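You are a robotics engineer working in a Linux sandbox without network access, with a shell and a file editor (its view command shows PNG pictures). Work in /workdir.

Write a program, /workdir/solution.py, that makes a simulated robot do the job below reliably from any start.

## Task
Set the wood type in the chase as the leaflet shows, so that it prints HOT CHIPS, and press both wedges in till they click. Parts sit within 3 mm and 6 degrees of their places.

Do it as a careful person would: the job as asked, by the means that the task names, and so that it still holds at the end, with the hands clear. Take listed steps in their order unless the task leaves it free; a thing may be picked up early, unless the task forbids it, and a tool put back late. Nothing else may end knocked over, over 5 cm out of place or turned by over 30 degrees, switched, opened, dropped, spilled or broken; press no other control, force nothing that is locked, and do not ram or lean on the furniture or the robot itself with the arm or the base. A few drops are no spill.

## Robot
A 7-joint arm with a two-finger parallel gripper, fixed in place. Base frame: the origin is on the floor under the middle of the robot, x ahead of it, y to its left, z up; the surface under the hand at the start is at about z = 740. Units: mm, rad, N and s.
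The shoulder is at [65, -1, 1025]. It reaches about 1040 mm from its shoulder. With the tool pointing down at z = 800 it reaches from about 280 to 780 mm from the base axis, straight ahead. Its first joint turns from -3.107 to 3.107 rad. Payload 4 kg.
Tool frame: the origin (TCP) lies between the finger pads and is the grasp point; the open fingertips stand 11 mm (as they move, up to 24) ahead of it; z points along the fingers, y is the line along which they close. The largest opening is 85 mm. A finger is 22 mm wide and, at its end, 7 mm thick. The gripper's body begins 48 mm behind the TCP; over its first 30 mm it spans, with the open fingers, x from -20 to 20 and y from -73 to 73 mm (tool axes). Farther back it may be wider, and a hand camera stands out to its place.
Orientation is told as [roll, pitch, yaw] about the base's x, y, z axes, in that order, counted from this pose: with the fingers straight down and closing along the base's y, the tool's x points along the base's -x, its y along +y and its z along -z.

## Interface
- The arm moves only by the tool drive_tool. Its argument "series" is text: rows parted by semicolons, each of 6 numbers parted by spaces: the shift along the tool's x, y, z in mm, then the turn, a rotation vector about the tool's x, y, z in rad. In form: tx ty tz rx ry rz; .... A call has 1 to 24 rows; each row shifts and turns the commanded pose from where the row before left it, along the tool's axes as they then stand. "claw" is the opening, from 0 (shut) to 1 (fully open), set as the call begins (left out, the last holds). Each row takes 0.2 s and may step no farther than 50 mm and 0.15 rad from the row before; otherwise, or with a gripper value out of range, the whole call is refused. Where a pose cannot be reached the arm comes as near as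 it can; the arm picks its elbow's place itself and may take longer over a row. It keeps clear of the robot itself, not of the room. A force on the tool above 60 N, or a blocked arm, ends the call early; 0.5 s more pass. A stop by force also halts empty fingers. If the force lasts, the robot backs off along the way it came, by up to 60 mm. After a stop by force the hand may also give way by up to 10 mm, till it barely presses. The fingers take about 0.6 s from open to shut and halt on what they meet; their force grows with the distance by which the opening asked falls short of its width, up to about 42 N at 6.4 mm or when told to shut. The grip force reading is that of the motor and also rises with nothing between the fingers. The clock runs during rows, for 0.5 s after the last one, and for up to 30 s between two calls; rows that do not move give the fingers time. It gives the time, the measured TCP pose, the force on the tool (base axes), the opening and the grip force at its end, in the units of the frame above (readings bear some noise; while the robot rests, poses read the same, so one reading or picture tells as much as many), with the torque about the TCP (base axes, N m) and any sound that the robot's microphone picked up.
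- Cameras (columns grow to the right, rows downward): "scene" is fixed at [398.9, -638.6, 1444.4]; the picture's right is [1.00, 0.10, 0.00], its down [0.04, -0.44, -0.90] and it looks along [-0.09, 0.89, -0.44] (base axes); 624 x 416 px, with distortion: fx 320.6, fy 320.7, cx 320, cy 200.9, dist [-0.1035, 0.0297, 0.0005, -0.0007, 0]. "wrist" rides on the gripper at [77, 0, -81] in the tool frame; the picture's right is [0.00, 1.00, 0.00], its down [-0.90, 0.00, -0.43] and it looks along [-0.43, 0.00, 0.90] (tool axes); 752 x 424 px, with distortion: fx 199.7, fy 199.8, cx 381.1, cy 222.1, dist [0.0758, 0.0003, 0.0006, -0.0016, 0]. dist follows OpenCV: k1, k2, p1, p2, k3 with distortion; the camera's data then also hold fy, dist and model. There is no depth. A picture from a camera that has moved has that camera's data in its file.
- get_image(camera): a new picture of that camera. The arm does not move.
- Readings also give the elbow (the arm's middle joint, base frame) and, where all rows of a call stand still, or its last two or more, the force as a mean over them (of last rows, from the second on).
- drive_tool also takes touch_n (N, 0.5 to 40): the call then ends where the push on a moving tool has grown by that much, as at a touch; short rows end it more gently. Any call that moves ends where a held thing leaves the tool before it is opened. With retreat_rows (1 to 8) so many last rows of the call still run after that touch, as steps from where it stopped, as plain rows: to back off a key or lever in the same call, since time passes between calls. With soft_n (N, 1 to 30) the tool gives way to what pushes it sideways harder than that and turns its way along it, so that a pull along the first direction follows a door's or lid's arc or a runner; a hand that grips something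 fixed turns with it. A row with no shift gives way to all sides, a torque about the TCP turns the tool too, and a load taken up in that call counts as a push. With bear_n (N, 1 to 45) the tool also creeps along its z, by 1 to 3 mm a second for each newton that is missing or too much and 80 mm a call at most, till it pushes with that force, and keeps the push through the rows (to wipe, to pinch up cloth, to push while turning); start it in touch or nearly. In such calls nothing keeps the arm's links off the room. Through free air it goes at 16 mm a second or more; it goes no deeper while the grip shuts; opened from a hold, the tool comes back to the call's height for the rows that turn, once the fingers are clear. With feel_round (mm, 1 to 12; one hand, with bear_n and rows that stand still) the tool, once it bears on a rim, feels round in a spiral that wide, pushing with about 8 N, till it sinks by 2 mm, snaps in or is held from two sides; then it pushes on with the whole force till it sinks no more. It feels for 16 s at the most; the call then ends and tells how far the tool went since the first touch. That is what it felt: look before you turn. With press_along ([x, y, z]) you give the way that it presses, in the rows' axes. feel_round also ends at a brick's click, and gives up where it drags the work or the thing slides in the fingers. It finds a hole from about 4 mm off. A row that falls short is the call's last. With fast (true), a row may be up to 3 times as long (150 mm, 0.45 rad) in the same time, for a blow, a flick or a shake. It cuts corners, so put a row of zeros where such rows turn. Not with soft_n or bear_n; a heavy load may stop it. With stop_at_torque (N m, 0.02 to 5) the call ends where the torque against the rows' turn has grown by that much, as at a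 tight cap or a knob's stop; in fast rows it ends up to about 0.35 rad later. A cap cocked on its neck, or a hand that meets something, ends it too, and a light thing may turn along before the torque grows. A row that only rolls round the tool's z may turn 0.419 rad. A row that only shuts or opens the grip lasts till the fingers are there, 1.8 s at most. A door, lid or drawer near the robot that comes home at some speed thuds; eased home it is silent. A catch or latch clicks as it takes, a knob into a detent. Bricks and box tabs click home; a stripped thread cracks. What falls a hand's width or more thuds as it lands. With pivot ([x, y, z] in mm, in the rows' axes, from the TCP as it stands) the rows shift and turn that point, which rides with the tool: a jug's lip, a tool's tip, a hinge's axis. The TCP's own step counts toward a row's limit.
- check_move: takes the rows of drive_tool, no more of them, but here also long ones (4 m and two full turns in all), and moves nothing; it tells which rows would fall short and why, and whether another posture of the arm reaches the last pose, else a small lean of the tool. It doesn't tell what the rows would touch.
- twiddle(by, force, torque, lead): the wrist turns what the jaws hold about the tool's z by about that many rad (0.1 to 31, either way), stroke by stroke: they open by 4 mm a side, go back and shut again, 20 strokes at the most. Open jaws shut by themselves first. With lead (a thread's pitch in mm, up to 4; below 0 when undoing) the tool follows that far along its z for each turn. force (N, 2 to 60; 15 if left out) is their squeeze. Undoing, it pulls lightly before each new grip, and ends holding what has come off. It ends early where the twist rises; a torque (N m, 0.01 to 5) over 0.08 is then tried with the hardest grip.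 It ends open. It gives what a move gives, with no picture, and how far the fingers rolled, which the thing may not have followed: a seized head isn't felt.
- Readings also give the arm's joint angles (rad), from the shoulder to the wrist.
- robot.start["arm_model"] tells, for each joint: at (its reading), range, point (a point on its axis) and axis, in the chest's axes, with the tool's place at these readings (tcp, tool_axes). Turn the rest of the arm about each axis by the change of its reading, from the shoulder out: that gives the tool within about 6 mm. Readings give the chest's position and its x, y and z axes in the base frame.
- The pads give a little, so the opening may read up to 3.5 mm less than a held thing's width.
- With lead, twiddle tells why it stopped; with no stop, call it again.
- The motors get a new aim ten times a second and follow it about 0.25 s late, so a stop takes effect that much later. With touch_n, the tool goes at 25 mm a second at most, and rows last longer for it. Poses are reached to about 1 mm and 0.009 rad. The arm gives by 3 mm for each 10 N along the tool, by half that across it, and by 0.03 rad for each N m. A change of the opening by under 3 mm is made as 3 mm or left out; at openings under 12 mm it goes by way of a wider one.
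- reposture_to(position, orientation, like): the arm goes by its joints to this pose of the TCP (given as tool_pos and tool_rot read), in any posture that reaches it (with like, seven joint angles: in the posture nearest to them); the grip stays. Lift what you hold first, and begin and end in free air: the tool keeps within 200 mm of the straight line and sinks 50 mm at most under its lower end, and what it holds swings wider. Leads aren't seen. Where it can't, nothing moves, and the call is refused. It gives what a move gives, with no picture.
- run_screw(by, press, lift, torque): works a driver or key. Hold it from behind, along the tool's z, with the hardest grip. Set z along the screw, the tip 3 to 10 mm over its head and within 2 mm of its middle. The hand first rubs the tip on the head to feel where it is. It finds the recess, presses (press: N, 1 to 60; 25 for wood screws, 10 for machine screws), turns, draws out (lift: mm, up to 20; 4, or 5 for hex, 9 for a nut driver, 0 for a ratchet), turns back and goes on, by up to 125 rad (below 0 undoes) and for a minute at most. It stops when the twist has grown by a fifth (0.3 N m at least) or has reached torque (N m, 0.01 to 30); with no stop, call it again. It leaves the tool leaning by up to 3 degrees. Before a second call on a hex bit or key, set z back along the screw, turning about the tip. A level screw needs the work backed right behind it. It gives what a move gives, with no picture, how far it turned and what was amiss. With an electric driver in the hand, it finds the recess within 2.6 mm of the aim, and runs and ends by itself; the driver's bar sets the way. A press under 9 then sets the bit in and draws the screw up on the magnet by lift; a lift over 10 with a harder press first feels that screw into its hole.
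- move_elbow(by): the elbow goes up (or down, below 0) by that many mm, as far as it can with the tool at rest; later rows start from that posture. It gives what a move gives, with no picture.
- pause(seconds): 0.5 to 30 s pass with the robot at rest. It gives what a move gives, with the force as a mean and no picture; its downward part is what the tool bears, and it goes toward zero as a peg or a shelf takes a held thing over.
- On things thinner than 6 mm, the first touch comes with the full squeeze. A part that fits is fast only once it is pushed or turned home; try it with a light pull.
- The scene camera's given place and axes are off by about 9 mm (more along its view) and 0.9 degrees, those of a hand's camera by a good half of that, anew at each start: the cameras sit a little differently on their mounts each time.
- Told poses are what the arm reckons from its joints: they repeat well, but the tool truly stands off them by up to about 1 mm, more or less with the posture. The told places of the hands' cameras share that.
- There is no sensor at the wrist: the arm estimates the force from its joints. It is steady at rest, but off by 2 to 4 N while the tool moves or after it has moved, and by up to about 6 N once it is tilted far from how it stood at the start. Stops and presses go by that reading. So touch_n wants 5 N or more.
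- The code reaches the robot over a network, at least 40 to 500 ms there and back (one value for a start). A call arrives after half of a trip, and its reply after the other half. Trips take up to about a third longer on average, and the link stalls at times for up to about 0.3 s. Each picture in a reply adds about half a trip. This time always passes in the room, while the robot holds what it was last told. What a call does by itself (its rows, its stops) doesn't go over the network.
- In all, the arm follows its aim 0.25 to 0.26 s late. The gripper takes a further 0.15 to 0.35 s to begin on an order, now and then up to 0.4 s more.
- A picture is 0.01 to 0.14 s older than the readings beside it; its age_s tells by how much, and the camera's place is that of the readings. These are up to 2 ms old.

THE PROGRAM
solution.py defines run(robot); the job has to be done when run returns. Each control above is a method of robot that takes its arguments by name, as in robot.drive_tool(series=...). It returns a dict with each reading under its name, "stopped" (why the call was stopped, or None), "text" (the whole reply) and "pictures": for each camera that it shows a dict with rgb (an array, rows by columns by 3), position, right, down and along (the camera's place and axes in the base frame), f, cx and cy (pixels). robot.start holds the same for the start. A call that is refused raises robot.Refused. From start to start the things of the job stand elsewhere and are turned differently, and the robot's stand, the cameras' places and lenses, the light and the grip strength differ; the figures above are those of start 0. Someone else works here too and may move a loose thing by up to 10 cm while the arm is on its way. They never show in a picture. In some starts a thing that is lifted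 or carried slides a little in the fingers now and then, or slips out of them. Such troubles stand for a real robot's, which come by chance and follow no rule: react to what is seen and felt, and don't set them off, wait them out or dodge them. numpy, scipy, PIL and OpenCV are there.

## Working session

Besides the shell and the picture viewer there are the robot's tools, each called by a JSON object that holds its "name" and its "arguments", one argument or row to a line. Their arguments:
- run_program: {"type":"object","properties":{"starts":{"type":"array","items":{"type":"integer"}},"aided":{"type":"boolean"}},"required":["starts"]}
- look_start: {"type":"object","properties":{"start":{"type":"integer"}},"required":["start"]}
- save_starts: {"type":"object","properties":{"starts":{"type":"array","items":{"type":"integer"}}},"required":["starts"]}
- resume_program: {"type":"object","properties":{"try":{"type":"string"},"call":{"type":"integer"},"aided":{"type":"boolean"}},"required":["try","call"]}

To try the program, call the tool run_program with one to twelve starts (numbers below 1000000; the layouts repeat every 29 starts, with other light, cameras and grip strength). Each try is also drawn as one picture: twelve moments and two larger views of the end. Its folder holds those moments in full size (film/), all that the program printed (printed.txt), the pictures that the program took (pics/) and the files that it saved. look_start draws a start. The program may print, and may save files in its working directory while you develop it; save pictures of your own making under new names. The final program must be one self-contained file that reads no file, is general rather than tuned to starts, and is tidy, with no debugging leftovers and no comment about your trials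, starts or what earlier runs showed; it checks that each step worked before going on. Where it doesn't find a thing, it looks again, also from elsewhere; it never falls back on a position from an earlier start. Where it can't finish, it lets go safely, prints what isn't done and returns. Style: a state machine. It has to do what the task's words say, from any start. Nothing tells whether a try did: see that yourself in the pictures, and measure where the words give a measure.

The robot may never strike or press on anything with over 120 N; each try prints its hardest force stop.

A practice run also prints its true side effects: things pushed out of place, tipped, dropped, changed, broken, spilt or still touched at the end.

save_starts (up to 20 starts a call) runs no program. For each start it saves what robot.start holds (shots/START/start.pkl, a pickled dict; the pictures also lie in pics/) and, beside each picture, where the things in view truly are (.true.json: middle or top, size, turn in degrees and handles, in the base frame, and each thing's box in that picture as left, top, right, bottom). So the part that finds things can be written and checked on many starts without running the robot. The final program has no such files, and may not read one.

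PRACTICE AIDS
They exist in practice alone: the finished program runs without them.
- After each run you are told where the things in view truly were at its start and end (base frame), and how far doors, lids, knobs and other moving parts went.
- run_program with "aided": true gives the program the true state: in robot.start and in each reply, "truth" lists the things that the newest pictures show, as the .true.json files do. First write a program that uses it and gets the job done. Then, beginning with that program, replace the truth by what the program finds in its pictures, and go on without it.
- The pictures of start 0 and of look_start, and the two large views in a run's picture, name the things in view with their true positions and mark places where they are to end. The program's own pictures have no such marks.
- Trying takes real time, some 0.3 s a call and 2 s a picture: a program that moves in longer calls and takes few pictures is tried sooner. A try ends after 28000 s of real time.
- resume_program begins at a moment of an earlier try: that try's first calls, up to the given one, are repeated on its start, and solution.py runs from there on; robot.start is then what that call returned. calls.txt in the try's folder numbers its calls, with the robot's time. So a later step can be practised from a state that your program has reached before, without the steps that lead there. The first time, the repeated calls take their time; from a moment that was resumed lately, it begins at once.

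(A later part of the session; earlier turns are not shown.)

```bash
cd /workdir/dev; cat src/40_chase.py src/45_leaflet.py src/50_shapes.py; cat t29.py; cat hook_log.py; cat common.py; cat mc.py
```

```text
def spot_chase(view, table):
    """The best match of the dark frame in a picture: its score and pose."""
    pitch, half = 3.0, 126.0
    below = Frame([*view.camera.pos[:2], table + RIM])
    grid = plane_grid(below, 540, 540, pitch)
    seen = (view.sample(view.clear.astype(np.float32), grid) > 0.99).astype(np.float32)
    image = np.log(view.sample(view.grey, grid) + 0.05) * seen
    best = (-1.0, None)
    for yaw in np.radians(np.arange(0, 360, 4)):
        x, y, _ = np.moveaxis(Frame.flat([0, 0, 0], yaw).into(plane_grid(Frame([0, 0, 0]), half, half, pitch)), -1, 0)
        channel = (abs(x) < INNER_HALF_LENGTH - 3) & np.any([(y > a + 1) & (y < b - 1) for a, b in (NARROW, WIDE)], 0)
        dark = ((abs(x) < OUTER_HALF[0]) & (abs(y) < OUTER_HALF[1]) & ~channel).astype(np.float32)
        window = ((abs(x) < OUTER_HALF[0] + 10) & (abs(y) < OUTER_HALF[1] + 10)).astype(np.float32)
        count, total, squares, dark_count, dark_total = (
            cv2.matchTemplate(a, b, cv2.TM_CCORR)
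            for a, b in ((seen, window), (image, window), (image ** 2, window), (seen, dark), (image, dark)))
        enough = count > 0.7 * window.sum()
        count = np.maximum(count, 1)
        spread = np.maximum(squares - total ** 2 / count, 0.02 * count) * np.maximum(dark_count - dark_count ** 2 / count, 1)
        score = enough * (dark_count * total / count - dark_total) / np.sqrt(spread)
        row, column = np.unravel_index(score.argmax(), score.shape)
        if score[row, column] > best[0]:
            middle = grid[row + window.shape[0] // 2, column + window.shape[1] // 2]
            best = (score[row, column], Frame.flat([*middle[:2], table], yaw))
    return best


def chase_edges(eye):
    """Points, tangents and normals of the chase's dark-to-bright edges seen from eye (chase frame)."""
    inner, (outer_x, outer_y) = INNER_HALF_LENGTH, OUTER_HALF
    sides = [((-outer_x, s * outer_y), (outer_x, s * outer_y), (0, s)) for s in (-1, 1)]
    sides += [((s * outer_x, -outer_y), (s * outer_x, outer_y), (s, 0)) for s in (-1, 1)]
    for low, high in (NARROW, WIDE):
        sides += [((-inner, low), (inner, low), (0, 1)), ((-inner, high), (inner, high), (0, -1)),
                  ((-inner, low), (-inner, high), (1, 0)), ((inner, low), (inner, high), (-1, 0))]
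    rows = []
    for start, end, normal in np.array(sides, float):
        height = FLOOR if (eye[:2] - start) @ normal > 0 else RIM
        for share in np.linspace(0.12, 0.88, 20 if normal[1] else 8):
            rows.append([[*(start + (end - start) * share), height], [normal[1], -normal[0], 0], [*normal, 0]])
    return np.moveaxis(np.array(rows), 1, 0)


def fit_chase(views, chase, mount_error, reaches):
    """Fits the chase's pose and the error of the camera's mount to the edges in the views.

    Gives both, and for each view the share of the edge points that agree."""
    def unpack(values):
        return Frame.flat(chase.pos + values[:3], chase.yaw + values[3] / 100), values[4:]

    def misses(values):
        frame, error = unpack(values)
        return [((view.project(frame.out(points), view.told.nudged(error)) - pixels) * across).sum(1)
                for view, points, pixels, across, _ in found]

    def residuals(values):
        return np.concatenate(misses(values) + [values[4:7] / 60, values[7:] / 6, values[2:3] / 10])

    values = np.r_[np.zeros(4), mount_error]
    for reach in reaches:
        frame, error = unpack(values)
        found = []
        for view in views:
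            view.camera = view.told.nudged(error)
            view.clear = view.unhidden()
            points, tangents, normals = chase_edges(frame.into(view.camera.pos))
            pixels, across, rise = view.find_edges(view.grey, frame.out(points), tangents @ frame.rot.T,
                                                   normals @ frame.rot.T, reach)
            good = rise > 0.05
            found.append((view, points[good], pixels[good], across[good], len(points)))
        values = least_squares(residuals, values, loss="cauchy", f_scale=reach / 5).x
    frame, error = unpack(values)
    for view in views:
        view.camera = view.told.nudged(error)
    return frame, error, [(abs(miss) < 1).sum() / entry[4] for miss, entry in zip(misses(values), found)]


# The leaflet leans back on its stand. Its frame: origin in the middle of its foot, x along it, y behind it.
SHEET = Frame([0, 0, 0], turn("x", np.radians(60)))
SHEET_HALF_WIDTH, SHEET_LENGTH = 210.0, 304.0
SHEET_POINTS = SHEET.out([[x, y, 0] for x in np.linspace(-SHEET_HALF_WIDTH, SHEET_HALF_WIDTH, 15)
                          for y in np.linspace(10, SHEET_LENGTH, 15)])
SHEET_DARK = (((49, 19), (151, 19), (151, 82), (49, 82)), ((-154, 40), (-58, 22), (-48, 75), (-143, 90)))
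SHEET_BLANK = (((-202, 12), (-172, 12), (-160, 96), (-202, 96)), ((-40, 12), (32, 12), (32, 92), (-30, 92)),
               ((169, 12), (205, 12), (205, 96), (169, 96)), ((105, 104), (205, 104), (205, 180), (105, 180)),
               ((-150, 8), (170, 8), (170, 11), (-150, 11)), ((-110, 95), (0, 88), (0, 96), (-110, 99)))


def spot_leaflet(views, chase):
    """The pose of the leaflet behind the chase, from its two dark drawings on white, and the match's score."""
    shares = np.stack(np.meshgrid(np.linspace(0, 1, 6), np.linspace(0, 1, 4)), -1).reshape(-1, 2, 1)
    u, v = shares[:, 0], shares[:, 1]
    spots = np.vstack([(a * (1 - u) + b * u) * (1 - v) + (d * (1 - u) + c * u) * v
                       for a, b, c, d in np.array(SHEET_DARK + SHEET_BLANK, float)])
    spots = SHEET.out(np.c_[spots, np.zeros(len(spots))])
    blank = (np.arange(len(spots)) >= len(SHEET_DARK) * len(shares)).astype(np.float32)
    images = [np.dstack([cv2.GaussianBlur(view.rgb[..., 2], (0, 0), 1.5), view.clear.astype(np.float32)]) for view in views]
    best, score = np.array([0.0, 190.0, 0.0]), -1.0
    for span, step in (((200, 110, 0.42), (10, 10, 0.06)), ((12, 12, 0.08), (2, 2, 0.01))):
        xs, ys, yaws = (middle + np.arange(-half, half + pitch / 2, pitch) for middle, half, pitch in zip(best, span, step))
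        shifts = np.array([[x, y, 0] for x in xs for y in ys])
        score = -1.0
        for yaw in yaws:
            points = chase.out(shifts[:, None] + spots @ turn("z", yaw).T)
            total = np.zeros(len(shifts))
            for view, image in zip(views, images):
                value, seen = np.moveaxis(view.sample(image, points), -1, 0)
                seen = seen > 0.99
                count = np.maximum(seen.sum(1, keepdims=True), 1)
                a, b = ((row - (row * seen).sum(1, keepdims=True) / count) * seen for row in (value, blank))
                total += (a * b).sum(1) / np.sqrt(((a * a).sum(1) + 0.2) * ((b * b).sum(1) + 2)) * count[:, 0]
            total /= len(views) * len(spots)
            if total.max() > score:
                score, best = total.max(), np.array([*shifts[total.argmax(), :2], yaw])
    return chase * Frame.flat([*best[:2], 0], best[2]), score


def bar(left, right, low, high):
    return np.array([[left, low], [right, low], [right, high], [left, high]], float)


def arc(x, y, half_x, half_y, start, end):
    angles = np.radians(np.linspace(start, end, 14))
    return np.c_[x + half_x * np.cos(angles), y + half_y * np.sin(angles)]


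def stroke(width, *pieces):
    """The outline of a pen stroke along the pieces."""
    line = np.vstack(pieces)
    along = np.gradient(line, np.r_[0, np.linalg.norm(np.diff(line, axis=0), axis=1).cumsum()], axis=0, edge_order=2)
    aside = along[:, ::-1] * [-1, 1] * width / 2 / np.linalg.norm(along, axis=1, keepdims=True)
    return np.vstack([line + aside, (line - aside)[::-1]])


def triangle(x, sign):
    return np.array([[x - 10.5, -4.0], [x + 10.5, -4.0], [x + 10.5, -2.6], [x + 1, 14.2], [x - 1, 14.2],
                     [x - 10.5, -2.6]]) * [1, sign]


class Kind:
    """The shape of a part. Its frame lies in the middle of its foot, x along the line, y across, z up."""

    def __init__(self, name, width, depth, ink, glyph=(), symmetric=False):
        self.name, self.width, self.depth, self.ink = name, width, depth, ink
        self.glyph, self.symmetric = glyph, symmetric
        self.is_wedge = ink == "orange"
        self.usual_rests = ("side", "upright") if self.is_wedge else ("upright",)
        self.height = WEDGE_HEIGHT if self.is_wedge else TYPE_HEIGHT
        levels = [(0, 0, 0), (BODY_HEIGHT, 0, 0)]
        if self.is_wedge:
            levels = [(0, *TAPER_INSET), (TAPER_HEIGHT, 0, 0), (WEDGE_HEIGHT, 0, 0)]
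        rings = [np.c_[bar(dx - width / 2, width / 2 - dx, dy - depth / 2, depth / 2 - dy), np.full(4, z)]
                 for z, dx, dy in levels]
        self.corners = np.vstack(rings)
        sides = [[low[i], low[(i + 1) % 4], high[(i + 1) % 4], high[i]]
                 for low, high in zip(rings, rings[1:]) for i in range(4)]
        self.faces = np.array([rings[-1], rings[0][::-1]] + sides)
        self.normals = np.cross(self.faces[:, 1] - self.faces[:, 0], self.faces[:, 2] - self.faces[:, 0])
        self.box = np.array([[x, y, z] for x, y in bar(-width / 2, width / 2, -depth / 2, depth / 2)
                             for z in (0, self.height)])
        self.middle = UP * self.height / 2
        self.core = self.middle + np.vstack([share * (self.box - self.middle) for share in (0, 0.35, 0.7)])


TYPE_HEIGHT, BODY_HEIGHT = 22.8, 20.6
WEDGE_HEIGHT, TAPER_HEIGHT, TAPER_INSET = 34.0, 8.0, (3.6, 1.5)
PICTURE = Kind("picture block", 70, 30, "red", [triangle(-21, 1), triangle(0, -1), triangle(21, 1)])
SMALL_T = Kind("small T", 24, 30, "red", [bar(-10, 10, 7.6, 12.5), bar(-2.7, 2.7, -12.5, 8)])
SMALL_O = Kind("small O", 26, 30, "red", [stroke(5.2, arc(0, 1.5, 8.4, 8.4, 0, 180), arc(0, -1.5, 8.4, 8.4, 180, 360),
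                                                 [[8.4, 3]])], True)
SMALL_H = Kind("small H", 28, 30, "red", [bar(-12, -6.6, -12.5, 12.5), bar(6.6, 12, -12.5, 12.5), bar(-7, 7, -2.3, 2.3)], True)
LARGE_S = Kind("large S", 29, 46, "black", [stroke(6.9, arc(0, 8.4, 8.3, 8.4, 160, -84), arc(0, -8.4, 8.3, 8.4, 96, 340))], True)
LARGE_P = Kind("large P", 31, 46, "black", [bar(5.5, 13.5, -20.5, 20.5),
                                            stroke(7.2, [[7, 16.9]], arc(0, 7.1, 9.8, 9.8, 90, 270), [[7, -2.7]])])
LARGE_I = Kind("large I", 18, 46, "black", [bar(-4.8, 4.8, -20.5, 20.5)], True)
LARGE_H = Kind("large H", 36, 46, "black", [bar(-16, -8, -20.5, 20.5), bar(8, 16, -20.5, 20.5), bar(-9, 9, -3.4, 3.4)], True)
LARGE_C = Kind("large C", 33, 46, "black", [stroke(7.5, arc(0, 6, 10.8, 10.8, 172, 0), arc(0, -6, 10.8, 10.8, 0, -172))])
SHORT_WEDGE = Kind("short wedge", 16, 30, "orange", symmetric=True)
LONG_WEDGE = Kind("long wedge", 16, 46, "orange", symmetric=True)

# The leaflet's steps: each line from left to right as it lies in the chase, mirrored, its wedge last.
LINES = ((NARROW, (PICTURE, SMALL_T, SMALL_O, SMALL_H, SHORT_WEDGE)),
         (WIDE, (LARGE_S, LARGE_P, LARGE_I, LARGE_H, LARGE_C, LONG_WEDGE)))
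KINDS = [kind for _, line in LINES for kind in line]

# How a part can rest, as the turn that takes it there from upright.
RESTS = {"upright": np.eye(3), "side": turn("y", PI / 2), "other side": turn("y", -PI / 2),
         "end": turn("x", PI / 2), "other end": turn("x", -PI / 2), "head": turn("y", PI)}


def resting(kind, rest, spot, yaw):
    """The pose of a part that rests with its middle over a spot."""
    rot = turn("z", yaw) @ RESTS[rest]
    return Frame(spot - rot @ kind.middle * [1, 1, 0] - UP * (kind.box @ rot[2]).min(), rot)


class Part:
    """A part as it was seen."""

    def __init__(self, kind, pose, score):
        self.kind, self.pose, self.score, self.weight = kind, pose, score, score
        self.middle, self.corners = pose.out(kind.middle), pose.out(kind.box)
        self.rest = max(RESTS, key=lambda rest: RESTS[rest][2] @ pose.rot[2])

    def lies_flat(self, height):
        """Whether it rests on a face at this height."""
        return np.abs(self.pose.rot[2]).max() > 0.99 and abs(self.corners[:, 2].min() - height) < 4

    def is_usual(self, table):
        return self.lies_flat(table) and self.rest.replace("other ", "") in self.kind.usual_rests

    def levelled(self):
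        """The least turn that brings it flat on a face."""
        up = self.pose.rot @ RESTS[self.rest][2]
        axis = np.cross(up, UP)
        return Rotation.from_rotvec(axis / np.sinc(np.arccos(min(up[2], 1)) / PI)).as_matrix()

    def laid_on(self, height):
        """The same part, flat on a face at this height."""
        level = Part(self.kind, Frame(self.pose.pos, self.levelled() @ self.pose.rot), self.score)
        shift = (self.middle - level.middle) * [1, 1, 0] + UP * (height - level.corners[:, 2].min())
        return Part(self.kind, level.pose.shifted(shift), self.score)
from common import *
class FA(Arm):
    def __init__(s): s.shoulder=np.array([65,0,1025.]); s.aim=tool_frame([0,0,0],-PI/4)
V,T=looks('013_start13',lambda s:s['n']==90); v=V[0]; c=v.chase
K={BY[n]:Part(BY[n],Frame(p,r),sc) for n,p,r,sc in v.s['known']}; pl={PICTURE:K.pop(PICTURE)}
P=Planner(FA(),c,v.leaflet,K,pl,[]); t0=time.time(); g=P.grasp_for(SMALL_T); print(g.part.kind.name,g.purpose,g.pitch,np.arcsin(g.tool.rot[2,1]),g.merit,g.opening,P.room(g.tool,g),time.time()-t0)


# ---- development hook
import json as _json, time as _time, traceback as _tb
_NAMES={'chip picture block':PICTURE,'small letter t block':SMALL_T,'small letter o block':SMALL_O,'small letter h block':SMALL_H,'large letter s block':LARGE_S,'large letter p block':LARGE_P,'large letter i block':LARGE_I,'large letter h block':LARGE_H,'large letter c block':LARGE_C,'short wedge':SHORT_WEDGE,'long wedge':LONG_WEDGE}
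class _Robot:
    def __init__(s,r): s._r=r; s.start=r.start; s.Refused=r.Refused; s.n=0; s.job=None; s.truth=None
    def __getattr__(s,name):
        def call(**k):
            rep=getattr(s._r,name)(**k); s.n+=1; j=s.job
            if name=='get_image':
                s.truth=rep.get('truth')
                _looks.write(_json.dumps(dict(n=s.n,state=j.state,kind=j.kind and j.kind.name,pos=j.arm.reply['tool_pos'],rot=j.arm.reply['tool_rot'],w=j.arm.opening,err=list(j.mount_error),chase=j.chase and [list(j.chase.pos),j.chase.yaw],leaflet=j.leaflet and [list(j.leaflet.pos),j.leaflet.yaw],held=j.grasp and [j.grasp.part.kind.name,j.grasp.held.pos.tolist(),j.grasp.held.rot.tolist()],truth=s.truth,known=[_pose(p) for p in [*j.placed.values(),*j.loose.values()]],sought=j.sought and [j.sought[0].name,list(j.sought[1])]))+'\n'); _looks.flush()
            elif 'tool_pos' in rep:
                c=j.chase or Frame([0,0,0]); a=j.arm.aim; r=rep['tool_rot']
                extra={x:y for x,y in rep.items() if x not in('stopped','text','clock','tool_pos','tool_rot','force','wrist_torque','grip_width','finger_force','joint angles','elbow','chest position','chest axes','pictures','truth','mean force') and not x.startswith('joints allow')}
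                tr=''
                kk=j.grasp.part.kind if j.grasp else j.kind
                for t in rep.get('truth') or []:
                    if _NAMES.get(t['name']) is kk and j.state in('pick','insert','set_down','press','adjust','recover','search'):
                        r0=rep['tool_rot']; tf=tool_frame(rep['tool_pos'],r0[2],r0[1],r0[0])
                        tr=f" T{((np.array(t['centre'])-(tf*j.grasp.held).out(kk.middle))@c.rot if j.grasp else c.into(t['centre'])).round(1).tolist()}/{t['tilt']}"
                _log(f"  {s.n} t{rep['clock']:.0f} rows{k.get('series','').count(';')+1} {' '.join(f'{x[:2]}{y:.2g}' for x,y in k.items() if isinstance(y,(int,float)))} at{c.into(rep['tool_pos']).round(1).tolist()} miss{((rep['tool_pos']-a.pos)@c.rot).round(1).tolist()} rpy{np.degrees([r[0],r[1],wrap(r[2]-c.yaw)]).round(1).tolist()} F{(rep['force']@c.rot).round(1).tolist()} w{rep['grip_width']} j{np.round(rep['joint angles'],1)[[5,6]].tolist()} {tr} {rep['stopped'] or ''} {extra or ''}".replace(', ',','))
                _texts.write(f"--- {s.n}\n{rep['text']}\n"); _texts.flush()
            return rep
        return call
_last={}; _DROP=0.0
_refine,_spot,_anywhere=refine,spot_leaflet,find_anywhere
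def refine(*a,**k): r=_refine(*a,**k); _last['pose']=r[0]; return r
def spot_leaflet(*a,**k): r=_spot(*a,**k); _last['leaflet']=r[1]; return r
def find_anywhere(*a,**k): r=_anywhere(*a,**k); _last['found']=r; return r
def _pose(p): return [p.kind.name,p.pose.pos.tolist(),p.pose.rot.tolist(),float(p.score)]
def _log(*a): print(*a,file=_f,flush=True)
def run(robot):
    global _f,_looks,_texts,_rng
    _rng=np.random.default_rng(int(robot.start['pictures']['wrist']['rgb'].sum()))
    _f=open('log.txt','w'); _looks=open('looks.jsonl','w'); _texts=open('texts.txt','w')
    r=_Robot(robot); job=r.job=Typesetter(r); job.state=None
    def wrapstate(name):
        f=getattr(job,name)
        def g():
            job.state=name; _log(name.upper(),job.kind and job.kind.name); t=_time.process_time()
            try: out=f()
            except Trouble as e: _log('TROUBLE',e); raise
            c=job.chase
            if name=='calibrate': _log(' chase',c.pos.round(2),np.degrees(c.yaw).round(2),job.mount_error.round(2))
            if name=='survey':
                _log(' leaflet',c.into(job.leaflet.pos).round(),np.degrees(job.leaflet.yaw).round(1),round(_last['leaflet'],2),'suspects',[c.into(x).round()[:2].tolist() for x in job.suspects[1:]])
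                for p in job.loose.values(): _log('  ',p.kind.name,p.rest,c.into(p.middle).round()[:2],round(p.score,2),round(p.weight,2))
            if name=='locate' and out is State.PICK: p=job.plan; _log(' plan',p.part.kind.name,p.part.rest,p.purpose,'pitch',f'{p.pitch}'+(f'r{np.arcsin(p.tool.rot[2,1]):.2f}m{p.merit:.0f}' if p.purpose=='shift' else ''),'score',round(p.part.score,2),c.into(p.part.middle).round(1),'room',round(job.planner().room(p.tool,p),1))
            if name=='check' and job.kind in job.placed: p=job.placed[job.kind]; _log(' set',(c.into(p.pose.pos)-place_of(p.kind)[1].pos).round(1),np.degrees(wrap(p.pose.yaw-c.yaw)).round(1),round(p.score,2))
            if name=='search':
                p=_last.pop('found',None); tr=p and next((f"true {c.into(t['centre']).round().tolist()} tilt {t['tilt']} yaw {round(t['yaw']-np.degrees(c.yaw))}" for t in r.truth or [] if _NAMES.get(t['name']) is p.kind),'')
                _log(' found',p and f"{p.kind.name} {p.rest} {c.into(p.middle).round().tolist()} tilt {np.degrees(np.arccos(p.pose.rot[2,2].clip(-1,1))):.0f} yaw {np.degrees(wrap(p.pose.yaw-c.yaw)):.0f} sc {p.score:.2f} {tr} ->{out.name}".replace('.0,',',').replace('.0]',']').replace(', ',','))
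            if name=='review': _log(' review',[(round(float(c.into(p.pose.pos)[0]-place_of(k)[1].pos[0]),1),round(float(p.score),2)) for k,p in job.placed.items()],[k.name for k in job.placed if k not in job.done])
            if _time.process_time()-t>3: _log(' cpu',round(_time.process_time()-t,1))
            return out
        setattr(job,name,g)
    for st in State:
        if st is not State.DONE: wrapstate(st.name.lower())
    sl=job.look_at_held
    def slide(*a):
        if _DROP and _rng.random()<_DROP and job.visits[State.RECOVER,job.kind]<3:
            x,y=_rng.uniform([-95,-60],[95,55])
            if _rng.random()<.5: x,y=place_of(job.kind)[1].pos[:2]+_rng.uniform(-12,12,2)
            a=job.arm; ang=tool_angles(a.aim)
            for _ in range(50):
                t=tool_frame(job.chase.out([x,y,85]),ang[2]+_rng.uniform(-.7,.7),*(_rng.uniform(-.6,.6,2)*(_rng.random()<.7)))
                if a.reaches(t,.05) and job.planner().gaps(t.out(HAND_BODY),None).min()>15: break
            job.go_to(t); a.set_opening(85); a.travel(a.aim.shifted(UP*25)); a.set_opening(0); _log(' INJECT',round(x),round(y)); raise Trouble('injected drop')
        h=job.grasp.held; m=job.grasp.part.kind.middle; _last['pose']=job.arm.pose*h
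        try: sl(*a)
        finally: s=job.arm.pose.inverse()*_last['pose']; _log(' slide',(s.out(m)-h.out(m)).round(1)[0],np.degrees(Rotation.from_matrix(s.rot@h.rot.T).as_rotvec()).round(1)[1])
    job.look_at_held=slide
    try: job.run()
    except Exception: _log(_tb.format_exc()); raise
import glob,pickle,time,sys,json
from mont import mont
for f in sorted(glob.glob('/workdir/dev/src/*.py')): exec(compile(open(f).read(),f,'exec'))
def load(run):
    d=pickle.load(open(f'/workdir/runs/{run}/data.pkl','rb')); V=[]; T={}
    for s in d['shots']:
        r,p,y=s['rot']; v=View(s['pic'],tool_frame(s['pos'],y,p,r),s['w'],d['err']); v.tag=s['tag']; v.truth={t['name']:t for t in s['truth'] or []}; T.update(v.truth); V.append(v)
    return V,T,Frame.flat(*d['chase'])
def u8(a,g=1): return (np.clip(a,0,1)**g*255).astype(np.uint8)[...,::-1].copy() if a.ndim==3 else (np.clip(a,0,1)*255).astype(np.uint8)
NAMES={'chip picture block':PICTURE,'small letter t block':SMALL_T,'small letter o block':SMALL_O,'small letter h block':SMALL_H,'large letter s block':LARGE_S,'large letter p block':LARGE_P,'large letter i block':LARGE_I,'large letter h block':LARGE_H,'large letter c block':LARGE_C,'short wedge':SHORT_WEDGE,'long wedge':LONG_WEDGE}
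def true_part(t):
    k=NAMES[t['name']]; y=np.radians(t['yaw'])
    return Part(k,resting(k,'side' if k.is_wedge else 'upright',np.array([*t['centre'][:2],740.]),y+PI*k.is_wedge),1)
def overlay(patch,v,kind,pose,sc=3):
    im=cv2.resize(u8(v.sample(v.rgb,patch.grid),.7),None,fx=sc,fy=sc,interpolation=cv2.INTER_CUBIC); L=patch.paint(kind,pose,sc)
    e=(L!=np.roll(L,1,0))|(L!=np.roll(L,1,1)); im[e]=(im[e]*.4+np.array([0,255,0])*.6).astype(np.uint8); return im
BY={k.name:k for k in KINDS}
def looks(run,only=None):
    d=glob.glob(f'/workdir/runs/{run}*')[0]; V=[]; T={}
    L=open(d+'/looks.jsonl').readlines(); F=sorted(glob.glob(d+'/pics/*_wrist.png'),key=lambda f:int(f.split('/')[-1].split('_')[0]))[-len(L):]
    for line,f in zip(L,F):
        s=json.loads(line)
        for t in s['truth'] or []: T[t['name']]=t
        if only and not only(s): continue
        f=f[:-4]; pic=json.load(open(f+'.json')); pic['rgb']=cv2.imread(f+'.png')[...,::-1]
        r,p,y=s['rot']; v=View(pic,tool_frame(s['pos'],y,p,r),s['w'],np.array(s['err'])); v.s=s; v.n=s['n']; v.state=s['state']; v.kind=BY.get(s['kind'])
        v.chase=s['chase'] and Frame.flat(*s['chase']); v.leaflet=s['leaflet'] and Frame.flat(*s['leaflet']); v.held=s['held'] and (BY[s['held'][0]],Frame(*s['held'][1:]))
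        v.truth={NAMES.get(t['name'],t['name']):t for t in s['truth'] or []}; V.append(v)
    return V,T
from common import *
import multiprocessing as mp, collections, re
class FA(Arm):
    def __init__(s,sh): s.shoulder=sh; s.aim=tool_frame([0,0,0],-PI/4)
def work(d):
    s=int(d.split('start')[-1]); rng=np.random.default_rng(s)
    J=[json.loads(l) for l in open(d+'/looks.jsonl')]; j=next(j for j in J if j['leaflet']); c=Frame.flat(*j['chase']); L=Frame.flat(*j['leaflet'])
    st=pickle.load(open(f'../shots/{s%29}/start.pkl','rb')); sh=np.array(st['arm_model']['point'][0])+st['chest position']
    T={t['name']:t for cam in('scene','wrist') for t in json.load(open(f'../shots/{s%29}/pics/000_{cam}.true.json'))['things']}
    all_={NAMES[n]:true_part(t) for n,t in T.items() if n in NAMES}; out=[]; arm=FA(sh)
    for k in all_: all_[k]=all_[k].laid_on(c.pos[2])
    while len(out)<int(sys.argv[1]):
        i=rng.integers(11); k=KINDS[i]
        if k not in all_: continue
        loose={q:p for q,p in all_.items() if KINDS.index(q)>=i}; placed={q:Part(q,c*place_of(q)[1],1) for q in KINDS[:i]}
        p=Part(k,loose[k].pose.shifted(rng.uniform(50,100)*heading(rng.uniform(0,7))),1); q=c.into(p.middle)
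        pts=p.pose.out(box_points(*zip(k.box.min(0),k.box.max(0)),4))
        if Planner(arm,c,L,loose,placed,[]).gaps(pts,k).min()<4 or q[1]<-225 or q[0]<-360 or L.into(p.middle)[1]>0 and abs(L.into(p.middle)[0])<230: continue
        loose[k]=p; worst=9; steps=[]; t0=time.time()
        for it in range(7):
            P=Planner(arm,c,L,loose,placed,[]); g=P.grasp_for(k)
            if not g: worst=-99; break
            worst=min(worst,P.room(g.tool,g)); steps.append((g.purpose[0]+('' if g.part.kind is k else 'N'),g.pitch,round(float(np.arcsin(g.tool.rot[2,1])),2),round(g.merit,1)))
            del loose[g.part.kind]
            if g.purpose=='insert': break
            try: tool=Planner(arm,c,L,loose,placed,[]).free_place(g)
            except Trouble: worst=-98; break
            loose[g.part.kind]=Part(g.part.kind,tool*g.held,1)
        else: worst=-97
        out.append((worst,s,k.name,q[:2].round().astype(int).tolist(),round(np.linalg.norm(p.middle[:2])),round(-L.into(p.middle)[1]),steps,round(time.time()-t0,1)))
    return out
D={int(d.split('start')[-1])%29:d for d in sorted(glob.glob('../runs/01*'))}
R=[r for o in mp.Pool(2).map(work,list(D.values()),1) for r in o]; w=np.array([r[0] for r in R])
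print(len(R),'none',(w<-50).sum(),'<-1',(w<-1).sum(),'<1.5',(w<1.5).sum(),'maxtime',max(r[-1] for r in R), 'rolled',sum(any(s[2] for s in r[6]) for r in R),'shallow',sum(any(s[3]<18 and s[0][0]=='s' for s in r[6]) for r in R))
for r in sorted(R,key=lambda r:r[0])[:14]: print(round(r[0],1),*r[1:])
```

```bash
cd /workdir/dev; cat src/60_recog.py
```

```text
def ramp(value, zero, one):
    return np.clip((value - zero) / (one - zero), 0, 1)


def colour_maps(view):
    """Adds to a view its colours relative to the grey table, and how wooden, red and orange they are."""
    rgb = view.rgb[::4, ::4][view.clear[::4, ::4] > 0]
    rgb = rgb[(rgb.min(1) > 0.2) & (rgb.max(1) < 0.98)]
    white = np.ones(3)
    if len(rgb) > 100:
        tint = np.log(rgb / rgb[:, 1:2])
        usual = np.zeros(3)
        for limit in (0.3, 0.15, 0.07, 0.04):
            near = np.abs(tint - usual).max(1) < limit
            usual = np.median(tint[near], 0) if near.sum() > 50 else usual
        white = np.exp(usual)
    red, green, blue = np.moveaxis(cv2.GaussianBlur(view.rgb, (0, 0), 0.6) / white.astype(np.float32), -1, 0)
    view.colour = np.dstack([red - green, green - blue, 0.35 * green])
    warmth = np.maximum(red - blue, 0.005)
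    vivid = ramp(warmth / (np.maximum(red, green) + 0.08), 0.12, 0.28) * ramp(warmth / cv2.dilate(warmth, disc(3)), 0.25, 0.55)
    hue = (green - blue) / np.maximum(warmth, 0.02)
    view.stuff = np.dstack([ramp(hue, 0.40, 0.48) * ramp(hue, 0.90, 0.76), ramp(hue, 0.26, 0.16) * ramp(hue, -0.35, -0.2),
                            ramp(hue, 0.16, 0.26) * ramp(hue, 0.48, 0.40)]) * vivid[..., None]


class Patch:
    """A square piece of a view around a point, free of distortion, to compare drawn parts with."""

    FINE = 3
    GLYPH, GLYPH_SIDE = 11, 12

    def __init__(self, view, centre, half, pitch):
        self.eye = view.camera.pos
        ahead = centre - self.eye
        self.distance = np.linalg.norm(ahead)
        ahead /= self.distance
        right = np.cross(view.camera.rot[:, 1], ahead)
        right /= np.linalg.norm(right)
        self.frame = Frame(centre, np.c_[right, np.cross(ahead, right), ahead])
        self.pitch, self.radius = pitch, int(np.ceil(half / pitch))
        self.grid = plane_grid(self.frame, self.radius * pitch, self.radius * pitch, pitch)
        self.seen = view.sample(view.clear.astype(np.float32), self.grid) > 0.99
        self.colour = view.sample(view.colour, self.grid)
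        self.stuff = view.sample(view.stuff, self.grid) * self.seen[..., None]
        self.blur = 0.9 * self.distance / view.focal[0] / pitch

    def paint(self, kind, pose, fine):
        """Which face of the part each pixel shows (0: none), at fine times the resolution."""
        size = (2 * self.radius + 1) * fine
        labels = np.zeros((size, size), np.uint8)
        relative = self.frame.inverse() * pose

        def fill(points, label):
            local = relative.out(points)
            pixels = local[:, :2] * self.distance / (self.distance + local[:, 2:]) / self.pitch * fine + (size - 1) / 2
            cv2.fillPoly(labels, [(pixels * 16).round().astype(np.int32)], label, shift=4)

        def fill_glyph():
            for z in np.linspace(BODY_HEIGHT, TYPE_HEIGHT, fine + 1):
                for outline in kind.glyph:
                    fill(np.c_[outline, np.full(len(outline), z)], self.GLYPH if z == TYPE_HEIGHT else self.GLYPH_SIDE)

        facing = ((pose.into(self.eye) - kind.faces[:, 0]) * kind.normals).sum(1) > 0
        if not facing[0]:
            fill_glyph()
        for index in np.flatnonzero(facing):
            fill(kind.faces[index], int(index) + 1)
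        if facing[0]:
            fill_glyph()
        return labels

    def expected(self, kind, labels):
        """The stuff that the labels stand for."""
        table = np.zeros((13, 3), np.float32)
        table[1:11, 2 if kind.is_wedge else 0] = 1
        table[11:, 1] = kind.ink == "red"
        return table[labels]

    def window(self, labels, margin, top_only):
        """The part's pixels, or those of its top, grown by a margin (mm, shrunk if negative)."""
        inside = np.isin(labels, (1, self.GLYPH, self.GLYPH_SIDE)) if top_only else labels > 0
        return (cv2.dilate if margin > 0 else cv2.erode)(inside.astype(np.uint8), disc(abs(margin) / self.pitch)) > 0

    def agreement(self, kind, pose, margin=2.5, top_only=False):
        """1 where the part's stuff is seen in its outline, and nothing of the sort in the margin."""
        labels = self.paint(kind, pose, self.FINE)[1::3, 1::3]
        window = self.window(labels, margin, top_only)
        if (window & self.seen).sum() < 0.5 * max(window.sum(), 1):
            return 0.0
        window &= self.seen
        drawn = cv2.GaussianBlur(self.expected(kind, labels), (0, 0), 0.5 * self.blur)[window]
        own = [2] if kind.is_wedge else [0, 1]
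        return 1 - ((drawn - self.stuff[window])[:, own] ** 2).sum() / max((drawn ** 2).sum(), 1)

    def face_colours(self, labels, reach):
        """For each face its colour about each pixel, as the picture shows it within reach (mm), in light or shade."""
        size = self.seen.shape
        fields = np.zeros((13, *size, 3), np.float32)
        fields[:] = self.colour[self.seen & (labels[1::3, 1::3] > 0)].mean(0)
        for label in np.unique(labels):
            cover = cv2.resize((labels == label).astype(np.float32), size, interpolation=cv2.INTER_AREA)
            weight = (cv2.GaussianBlur(cover, (0, 0), self.blur) ** 4 * self.seen)[..., None]
            both = np.dstack([self.colour * weight, weight])
            usual = both[..., :3].sum((0, 1)) / (weight.sum() + 1e-9)
            box = (2 * int(reach / self.pitch) + 1,) * 2
            both = cv2.blur(cv2.blur(both, box), box)
            fields[label] = (both[..., :3] + 0.003 * usual) / (both[..., 3:] + 0.003)
        return fields.reshape(-1, 3)

    def compare(self, kind, pose, probes, smear, reach, margin, top_only):
        """What the picture has more than the drawn part, and how the drawing changes across each pair of probe poses."""
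        size = self.seen.shape
        labels = self.paint(kind, pose, self.FINE)
        window = self.window(labels[1::3, 1::3], margin + smear, top_only) & self.seen
        if (window & (labels[1::3, 1::3] > 0)).sum() < 30:
            return np.ones(1), np.zeros((len(probes), 1))
        colours = self.face_colours(labels, reach)
        pixel = np.arange(self.seen.size).reshape(size).repeat(self.FINE, 0).repeat(self.FINE, 1)

        def draw(pose):
            fine = colours.take(self.paint(kind, pose, self.FINE).astype(np.int32) * self.seen.size + pixel, 0)
            image = cv2.resize(fine, size, interpolation=cv2.INTER_AREA)
            return cv2.GaussianBlur(image, (0, 0), np.hypot(self.blur, smear / self.pitch))[window]

        miss = (cv2.GaussianBlur(self.colour, (0, 0), smear / self.pitch) if smear else self.colour)[window] - draw(pose)
        weight = 1 / np.sqrt(1 + (miss ** 2).sum(1, keepdims=True) / 0.1 ** 2)
        return (miss * weight).ravel(), np.array([((draw(a) - draw(b)) * weight).ravel() for a, b in probes])


ANY_WAY = np.eye(6)
ON_LEVEL = ANY_WAY[[0, 1, 5]]


def moved(kind, pose, by):
    """A pose after a shift (mm) and a turn about the part's middle (twentieths of a rad), in base axes."""
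    rot = Rotation.from_rotvec(np.asarray(by[3:]) / 20).as_matrix()
    middle = pose.out(kind.middle)
    return Frame(middle + by[:3] + rot @ (pose.pos - middle), rot @ pose.rot)


def refine(patches, kind, pose, freedoms, margin=2.5, top_only=False):
    """Fits a part's pose to the patches along the freedoms. Gives the pose and the misfit that remains."""
    for smear, reach in ((1.5, 25), (1.5, 12), (0.8, 8), (0.8, 5), (0, 4), (0, 4)):
        probes = [(moved(kind, pose, way / 2), moved(kind, pose, -way / 2)) for way in freedoms]
        miss, slopes = map(np.hstack, zip(*(patch.compare(kind, pose, probes, smear, reach, margin, top_only)
                                            for patch in patches)))
        step = np.linalg.solve(slopes @ slopes.T + 1e-3 * np.eye(len(freedoms)), slopes @ miss)
        pose = moved(kind, pose, np.clip(1.4 * step, -2, 2) @ freedoms)
    return pose, (miss ** 2).mean()


def disc(radius):
    return cv2.getStructuringElement(cv2.MORPH_ELLIPSE, (2 * max(round(radius), 1) + 1,) * 2)


def on_level(eye, point, height):
    """Where the ray from eye through point meets a height."""
    return eye + (point - eye) * (height - eye[2]) / (point[2] - eye[2])


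def blobs(view, table, around, radius):
    """The wooden or orange spots within radius of a place: their middles, sizes and stuff."""
    grid = plane_grid(Frame([*around[:2], table + 14]), radius + 40, radius + 40, 1.0)
    stuff = view.sample(view.stuff * view.clear[..., None], grid)
    mask = cv2.morphologyEx((stuff.sum(2) > 0.5).astype(np.uint8), cv2.MORPH_CLOSE, disc(3))
    count, labels, stats, _ = cv2.connectedComponentsWithStats(mask)
    found = []
    for index in range(1, count):
        left, top, width, height, area = stats[index]
        middle = grid[top + height // 2, left + width // 2]
        if 200 < area < 12000 and np.linalg.norm(middle[:2] - around[:2]) < radius:
            found.append((middle, np.hypot(width, height) / 2, stuff[labels == index].sum(0)))
    return found


def guesses(view, table, middle, size, choices):
    """For each kind and way to rest, the pose in which it best matches the blob."""
    pitch = 1.25
    patch = Patch(view, middle, size + 50, pitch)
    found = []
    for kind, rest in choices:
        model = Patch(view, middle, np.linalg.norm([kind.width, kind.depth, kind.height]) / 2 + 5, pitch)
        offsets = (np.arange(2 * (patch.radius - model.radius) + 1) - (patch.radius - model.radius)) * pitch
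        within = np.hypot(*np.meshgrid(offsets, offsets)) < max(size - 10, 8)
        best = (-np.inf, None)
        for yaw in np.radians(np.arange(0, 180 if kind.symmetric and rest == "upright" else 360, 10)):
            pose = resting(kind, rest, np.array([*middle[:2], table]), yaw)
            labels = model.paint(kind, pose, 1)
            drawn = model.expected(kind, labels)
            window = cv2.dilate((labels > 0).astype(np.uint8), disc(2)).astype(np.float32)
            gain = cv2.matchTemplate(patch.stuff, 2 * drawn - window[..., None], cv2.TM_CCORR)
            score = np.where(within, gain / max(drawn.sum(), 1), -np.inf)
            row, column = np.unravel_index(score.argmax(), score.shape)
            if score[row, column] > best[0]:
                shifted = on_level(patch.eye, patch.frame.out([offsets[column], offsets[row], 0]), middle[2])
                best = (score[row, column], pose.shifted(shifted - middle))
        found.append(Part(kind, best[1], best[0]))
    return sorted(found, key=lambda part: -part.score)


def close_patch(view, part):
    kind = part.kind
    pitch = max(0.5, 0.6 * np.linalg.norm(part.middle - view.camera.pos) / view.focal[0])
    return Patch(view, part.middle, np.linalg.norm([kind.width, kind.depth, kind.height]) / 2 + 8, pitch)


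def lookalikes(kind, pose):
    """A part's pose, and those that differ from it only in the way round of its letter or in a wedge's thin end."""
    turns = [np.zeros(3)]
    if not kind.symmetric:
        turns.append(PI * pose.rot[:, 2])
    if kind.is_wedge:
        turns.append(PI * pose.rot[:, 1])
    if kind is SHORT_WEDGE and abs(pose.rot[2, 0]) > 0.7:
        turns += [PI / 2 * pose.rot[:, 0], -PI / 2 * pose.rot[:, 0]]
    return [moved(kind, pose, np.r_[0, 0, 0, 20 * angles]) for angles in turns]


def fit_part(view, part):
    """Fits a part that rests on the table."""
    kind, patch = part.kind, close_patch(view, part)
    pose = min((refine([patch], kind, start, ON_LEVEL) for start in lookalikes(kind, part.pose)), key=lambda fit: fit[1])[0]
    return Part(kind, pose, patch.agreement(kind, pose))


def recognise(view, table, around, radius, kinds):
    """The parts of these kinds that the view shows on the table, in their usual rests, within radius of a place."""
    parts = []
    for middle, size, (wood, red, orange) in blobs(view, table, around, radius):
        choices = [(kind, rest) for kind in kinds for rest in kind.usual_rests
                   if (orange > 250 if kind.is_wedge else wood > 100) and (kind.ink != "red" or red > 20)]
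        ranked = guesses(view, table, middle, size, choices)
        parts += [fit_part(view, part) for rank, part in enumerate(ranked)
                  if part.score > 0.25 and (rank < 2 or size > 45 or part.score > ranked[0].score - 0.1)]
    return parts


def overlap(one, other):
    return any((np.abs(a.pose.into(b.pose.out(b.kind.core)) - a.kind.middle) < a.kind.box.max(0) - a.kind.middle).all(1).any()
               for a, b in ((one, other), (other, one)))


def sort_out(sightings):
    """The best sightings that go together: one of each kind, and no two in one place."""
    parts = {}
    for part in sorted(sightings, key=lambda part: -part.weight):
        if part.kind not in parts and not any(overlap(part, other) for other in parts.values()):
            parts[part.kind] = part
    return parts


class PoseSearch:
    """Looks in several views for a part that may lie in any pose, also on the chase or on known parts."""

    PITCH = 1.5
    # Weighs a mix-up of wood and red ink less than a gap, so that a rough guess at the turn still scores.
    LIKENESS = np.array([[1, 0, 0], [0.7, 0.7, 0], [0.3, 0.3, 1]], np.float32)

    def __init__(self, views, kind, known, centre, span, table):
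        self.kind, self.centre = kind, centre
        radius = np.linalg.norm(kind.box[0] - kind.middle) + 3
        steps = np.arange(-span, span + 1, max(1.5, span / 20))
        self.places = centre + np.stack(np.meshgrid(steps, steps, steps), -1).reshape(-1, len(steps), 3)
        self.places = self.places[(abs(self.places[..., 2] - table - 38) < 33).any(1)]
        self.possible = abs(self.places[..., 2] - table - 38) < 33
        for part in known:
            self.possible &= (abs(part.pose.into(self.places) - part.kind.middle) > part.kind.box.max(0) - part.kind.middle + 3).any(-1)
        self.layers = []
        for view in views:
            patch, model = (Patch(view, centre, half, self.PITCH) for half in (radius + 1.5 * span, radius))
            without = np.zeros_like(patch.stuff)
            for part in sorted(known, key=lambda part: -np.linalg.norm(part.middle - patch.eye)):
                labels = patch.paint(part.kind, part.pose, 1)
                without[labels > 0] = patch.expected(part.kind, labels)[labels > 0]
            errors = [(((patch.stuff - stuff) @ self.LIKENESS) ** 2).sum(2) * patch.seen
                      for stuff in (without, *patch.expected(kind, np.array([1, Patch.GLYPH])))]
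            local = patch.frame.into(self.places)
            pixels = local[..., :2] * patch.distance / (patch.distance + local[..., 2:]) / self.PITCH
            self.layers.append((model, np.dstack([errors[0] - errors[1], errors[0] - errors[2]]),
                                (pixels + patch.radius - model.radius).astype(np.float32)))

    def place(self, rot):
        """The part so turned, at the place where it explains the most. Its score is that area."""
        pose = Frame(self.centre - rot @ self.kind.middle, rot)
        total = np.zeros(self.possible.shape)
        for model, gains, pixels in self.layers:
            labels = model.paint(self.kind, pose, 1)
            drawn = np.dstack([(labels > 0) & (labels < Patch.GLYPH), labels >= Patch.GLYPH]).astype(np.float32)
            total += cv2.remap(cv2.matchTemplate(gains, drawn, cv2.TM_CCORR), pixels, None, cv2.INTER_LINEAR)
        best = np.unravel_index(np.where(self.possible, total, -np.inf).argmax(), total.shape)
        return Part(self.kind, pose.shifted(self.places[best] - self.centre), total[best] * self.PITCH ** 2 / len(self.layers))

    def climb(self, part):
        """Turns a guess in ever smaller steps while that explains more."""
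        for angle in (0.2, 0.2, 0.1, 0.1, 0.05):
            for axis in np.vstack([np.eye(3), -np.eye(3)]):
                part = max(part, self.place(Rotation.from_rotvec(angle * axis).as_matrix() @ part.pose.rot),
                           key=lambda part: part.score)
        return part


def find_anywhere(views, kind, known, around, table):
    """The part of a kind that lies anyhow near a place. Its score is its mean agreement with the views."""
    centre = np.array([*around[:2], table + 25])
    for span, count in ((115, 4), (14, 20)):
        search = PoseSearch(views, kind, known, centre, span, table)
        ranked = sorted((search.place(turn("z", yaw) @ turn("x", roll) @ first)
                         for first in (np.eye(3), turn("z", PI / 2), turn("y", PI / 2))
                         for roll in np.arange(count) * 2 * PI / count
                         for yaw in np.arange(max(count, 12)) * 2 * PI / max(count, 12)), key=lambda part: -part.score)
        centre = ranked[0].middle
    best = max((search.climb(part) for part in ranked[:8]), key=lambda part: part.score)
    patches = [close_patch(view, best) for view in views]
    pose = min((refine(patches, kind, start, ANY_WAY) for start in lookalikes(kind, best.pose)), key=lambda fit: fit[1])[0]
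    return Part(kind, pose, np.mean([patch.agreement(kind, pose, margin=-1) for patch in patches]))
```

```bash
cd /workdir; head -40 runs/014_start17/log.txt | cut -c1-220; ls runs/014_start17; ls shots | head -40
```

```text
FIND_CHASE None
CALIBRATE None
  2 t3 rows4 cl1 at[0.5,-30.1,299.9] miss[35.3,109.1,-39.0] rpy[-0.2,-0.1,28.5] F[0.7,0.3,-0.8] w85.3 j[1.5,2.0]   
  3 t4 rows3  at[-0.5,-19.9,200.5] miss[-0.7,10.1,-99.5] rpy[0.0,0.2,28.6] F[1.0,0.7,-0.9] w85.3 j[1.2,2.1]   
  5 t7 rows3  at[-0.1,0.7,100.6] miss[-0.3,23.7,-99.8] rpy[0.0,0.0,51.5] F[-0.2,2.3,-0.2] w85.3 j[1.0,2.4]   
  7 t10 rows7  at[-0.7,0.2,100.0] miss[-0.6,-0.0,-0.1] rpy[-0.2,0.1,0.1] F[1.4,1.0,-0.8] w85.3 j[1.0,1.6]   
  9 t12 rows2  at[-59.7,-9.9,94.4] miss[-60.9,-9.7,-5.9] rpy[0.3,0.0,0.0] F[-1.7,3.2,-1.3] w85.3 j[1.0,1.5]   
  11 t14 rows3  at[49.0,0.6,110.1] miss[109.0,10.6,15.2] rpy[0.3,23.1,0.3] F[0.1,1.6,0.1] w85.3 j[1.1,2.0]   
  13 t19 rows15  at[-0.3,-0.3,99.5] miss[-50.2,-0.4,-10.5] rpy[0.0,0.1,-89.8] F[-0.9,0.8,-1.1] w85.3 j[1.1,0.3]   
  15 t21 rows3  at[-90.2,-31.0,150.3] miss[-89.4,-30.6,51.6] rpy[0.0,0.2,-90.1] F[2.7,0.3,-2.0] w85.3 j[1.1,0.1]   
  17 t24 rows5  at[89.1,-30.1,150.4] miss[179.1,0.1,0.3] rpy[0.1,-0.1,-90.0] F[0.7,1.7,-2.4] w85.3 j[1.1,0.4]   
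  19 t28 rows12  at[0.4,-0.3,99.6] miss[-89.4,29.8,-50.5] rpy[-0.1,-0.1,-179.9] F[-0.8,1.3,-0.9] w85.3 j[1.2,-1.1]   
  21 t31 rows2  at[59.3,-9.7,93.3] miss[59.2,-9.7,-6.7] rpy[-0.1,-0.1,-179.9] F[1.2,0.4,0.9] w85.3 j[1.2,-1.0]   
  23 t33 rows3  at[29.3,0.1,129.9] miss[-30.6,10.1,35.2] rpy[-0.1,-20.0,179.9] F[-0.0,1.3,0.8] w85.3 j[1.4,-0.9]   
 chase [433.1  418.98 740.72] -45.04 [-5.17 -1.66 -8.72 -0.1   1.1  -0.34]
SURVEY None
  25 t38 rows14 cl1 at[-269.3,-79.4,190.6] miss[-299.1,-79.4,60.6] rpy[0.2,-0.1,-90.0] F[-1.0,0.4,-0.3] w85.3 j[1.3,-0.3]   
  27 t41 rows5 cl1 at[-90.6,-79.9,190.4] miss[179.3,-0.0,0.3] rpy[0.0,-0.1,-90.1] F[0.8,0.9,-2.9] w85.3 j[1.2,0.1]   
  29 t43 rows5 cl1 at[89.8,-80.2,190.1] miss[179.9,-0.2,0.0] rpy[-0.1,-0.2,-90.1] F[-0.0,1.8,0.4] w85.3 j[1.1,0.5]   
  31 t45 rows5 cl1 at[269.3,-80.3,189.5] miss[179.3,-0.3,-0.5] rpy[-0.1,-0.2,-90.1] F[-2.9,0.9,-1.2] w85.3 j[1.2,0.8]   
  33 t47 rows4 cl1 at[269.2,19.8,189.7] miss[-0.6,99.9,-0.2] rpy[-0.2,28.4,-90.2] F[1.1,-1.6,-1.2] w85.3 j[0.7,1.1]   
  35 t50 rows5 cl1 at[89.9,19.6,190.2] miss[-180.0,-0.4,0.2] rpy[-0.1,28.6,-90.4] F[2.0,0.4,-0.8] w85.3 j[0.5,0.7]   
  37 t53 rows5 cl1 at[-89.9,20.1,190.2] miss[-179.9,0.2,0.1] rpy[0.0,28.6,-89.8] F[0.6,0.5,-0.4] w85.3 j[0.5,0.3]   
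  39 t55 rows5 cl1 at[-270.5,19.4,190.1] miss[-180.5,-0.6,0.0] rpy[0.2,28.6,-89.9] F[0.1,3.2,1.0] w85.3 j[0.7,-0.2]   
 leaflet [-18. 162.   0.] -41.0 0.86 suspects [[267.0, 220.0], [-218.0, 85.0]]
   short wedge other side [-293.  199.] 0.98 0.64
   long wedge side [-181. -200.] 0.97 0.62
   large P upright [-228.  -28.] 0.89 0.61
   large C upright [263.  40.] 0.88 0.61
   large I upright [198. -93.] 0.87 0.58
   large H upright [-301. -146.] 0.85 0.55
   large S upright [  85. -127.] 0.84 0.54
   picture block upright [ -48. -140.] 0.84 0.54
   small H upright [-153.  -96.] 0.81 0.49
   small T upright [-99. -87.] 0.82 0.49
 cpu 18.7
CHOOSE None
LOCATE picture block
  41 t79 rows23 cl0.6 at[-47.5,-141.1,79.2] miss[222.6,-161.0,-110.8] rpy[0.0,0.0,-5.7] F[0.1,2.2,-0.2] w51.2 j[0.7,1.6]   
 plan picture block upright insert pitch 0.0 score 0.88 [ -48.1 -140.7   11.4] room 8.0
calls.txt
film
film.png
log.txt
looks.jsonl
pics
printed.txt
solution.py
texts.txt
0
1
10
11
12
13
14
15
16
17
18
19
2
20
21
22
23
24
25
26
27
28
3
4
5
6
7
8
9
```

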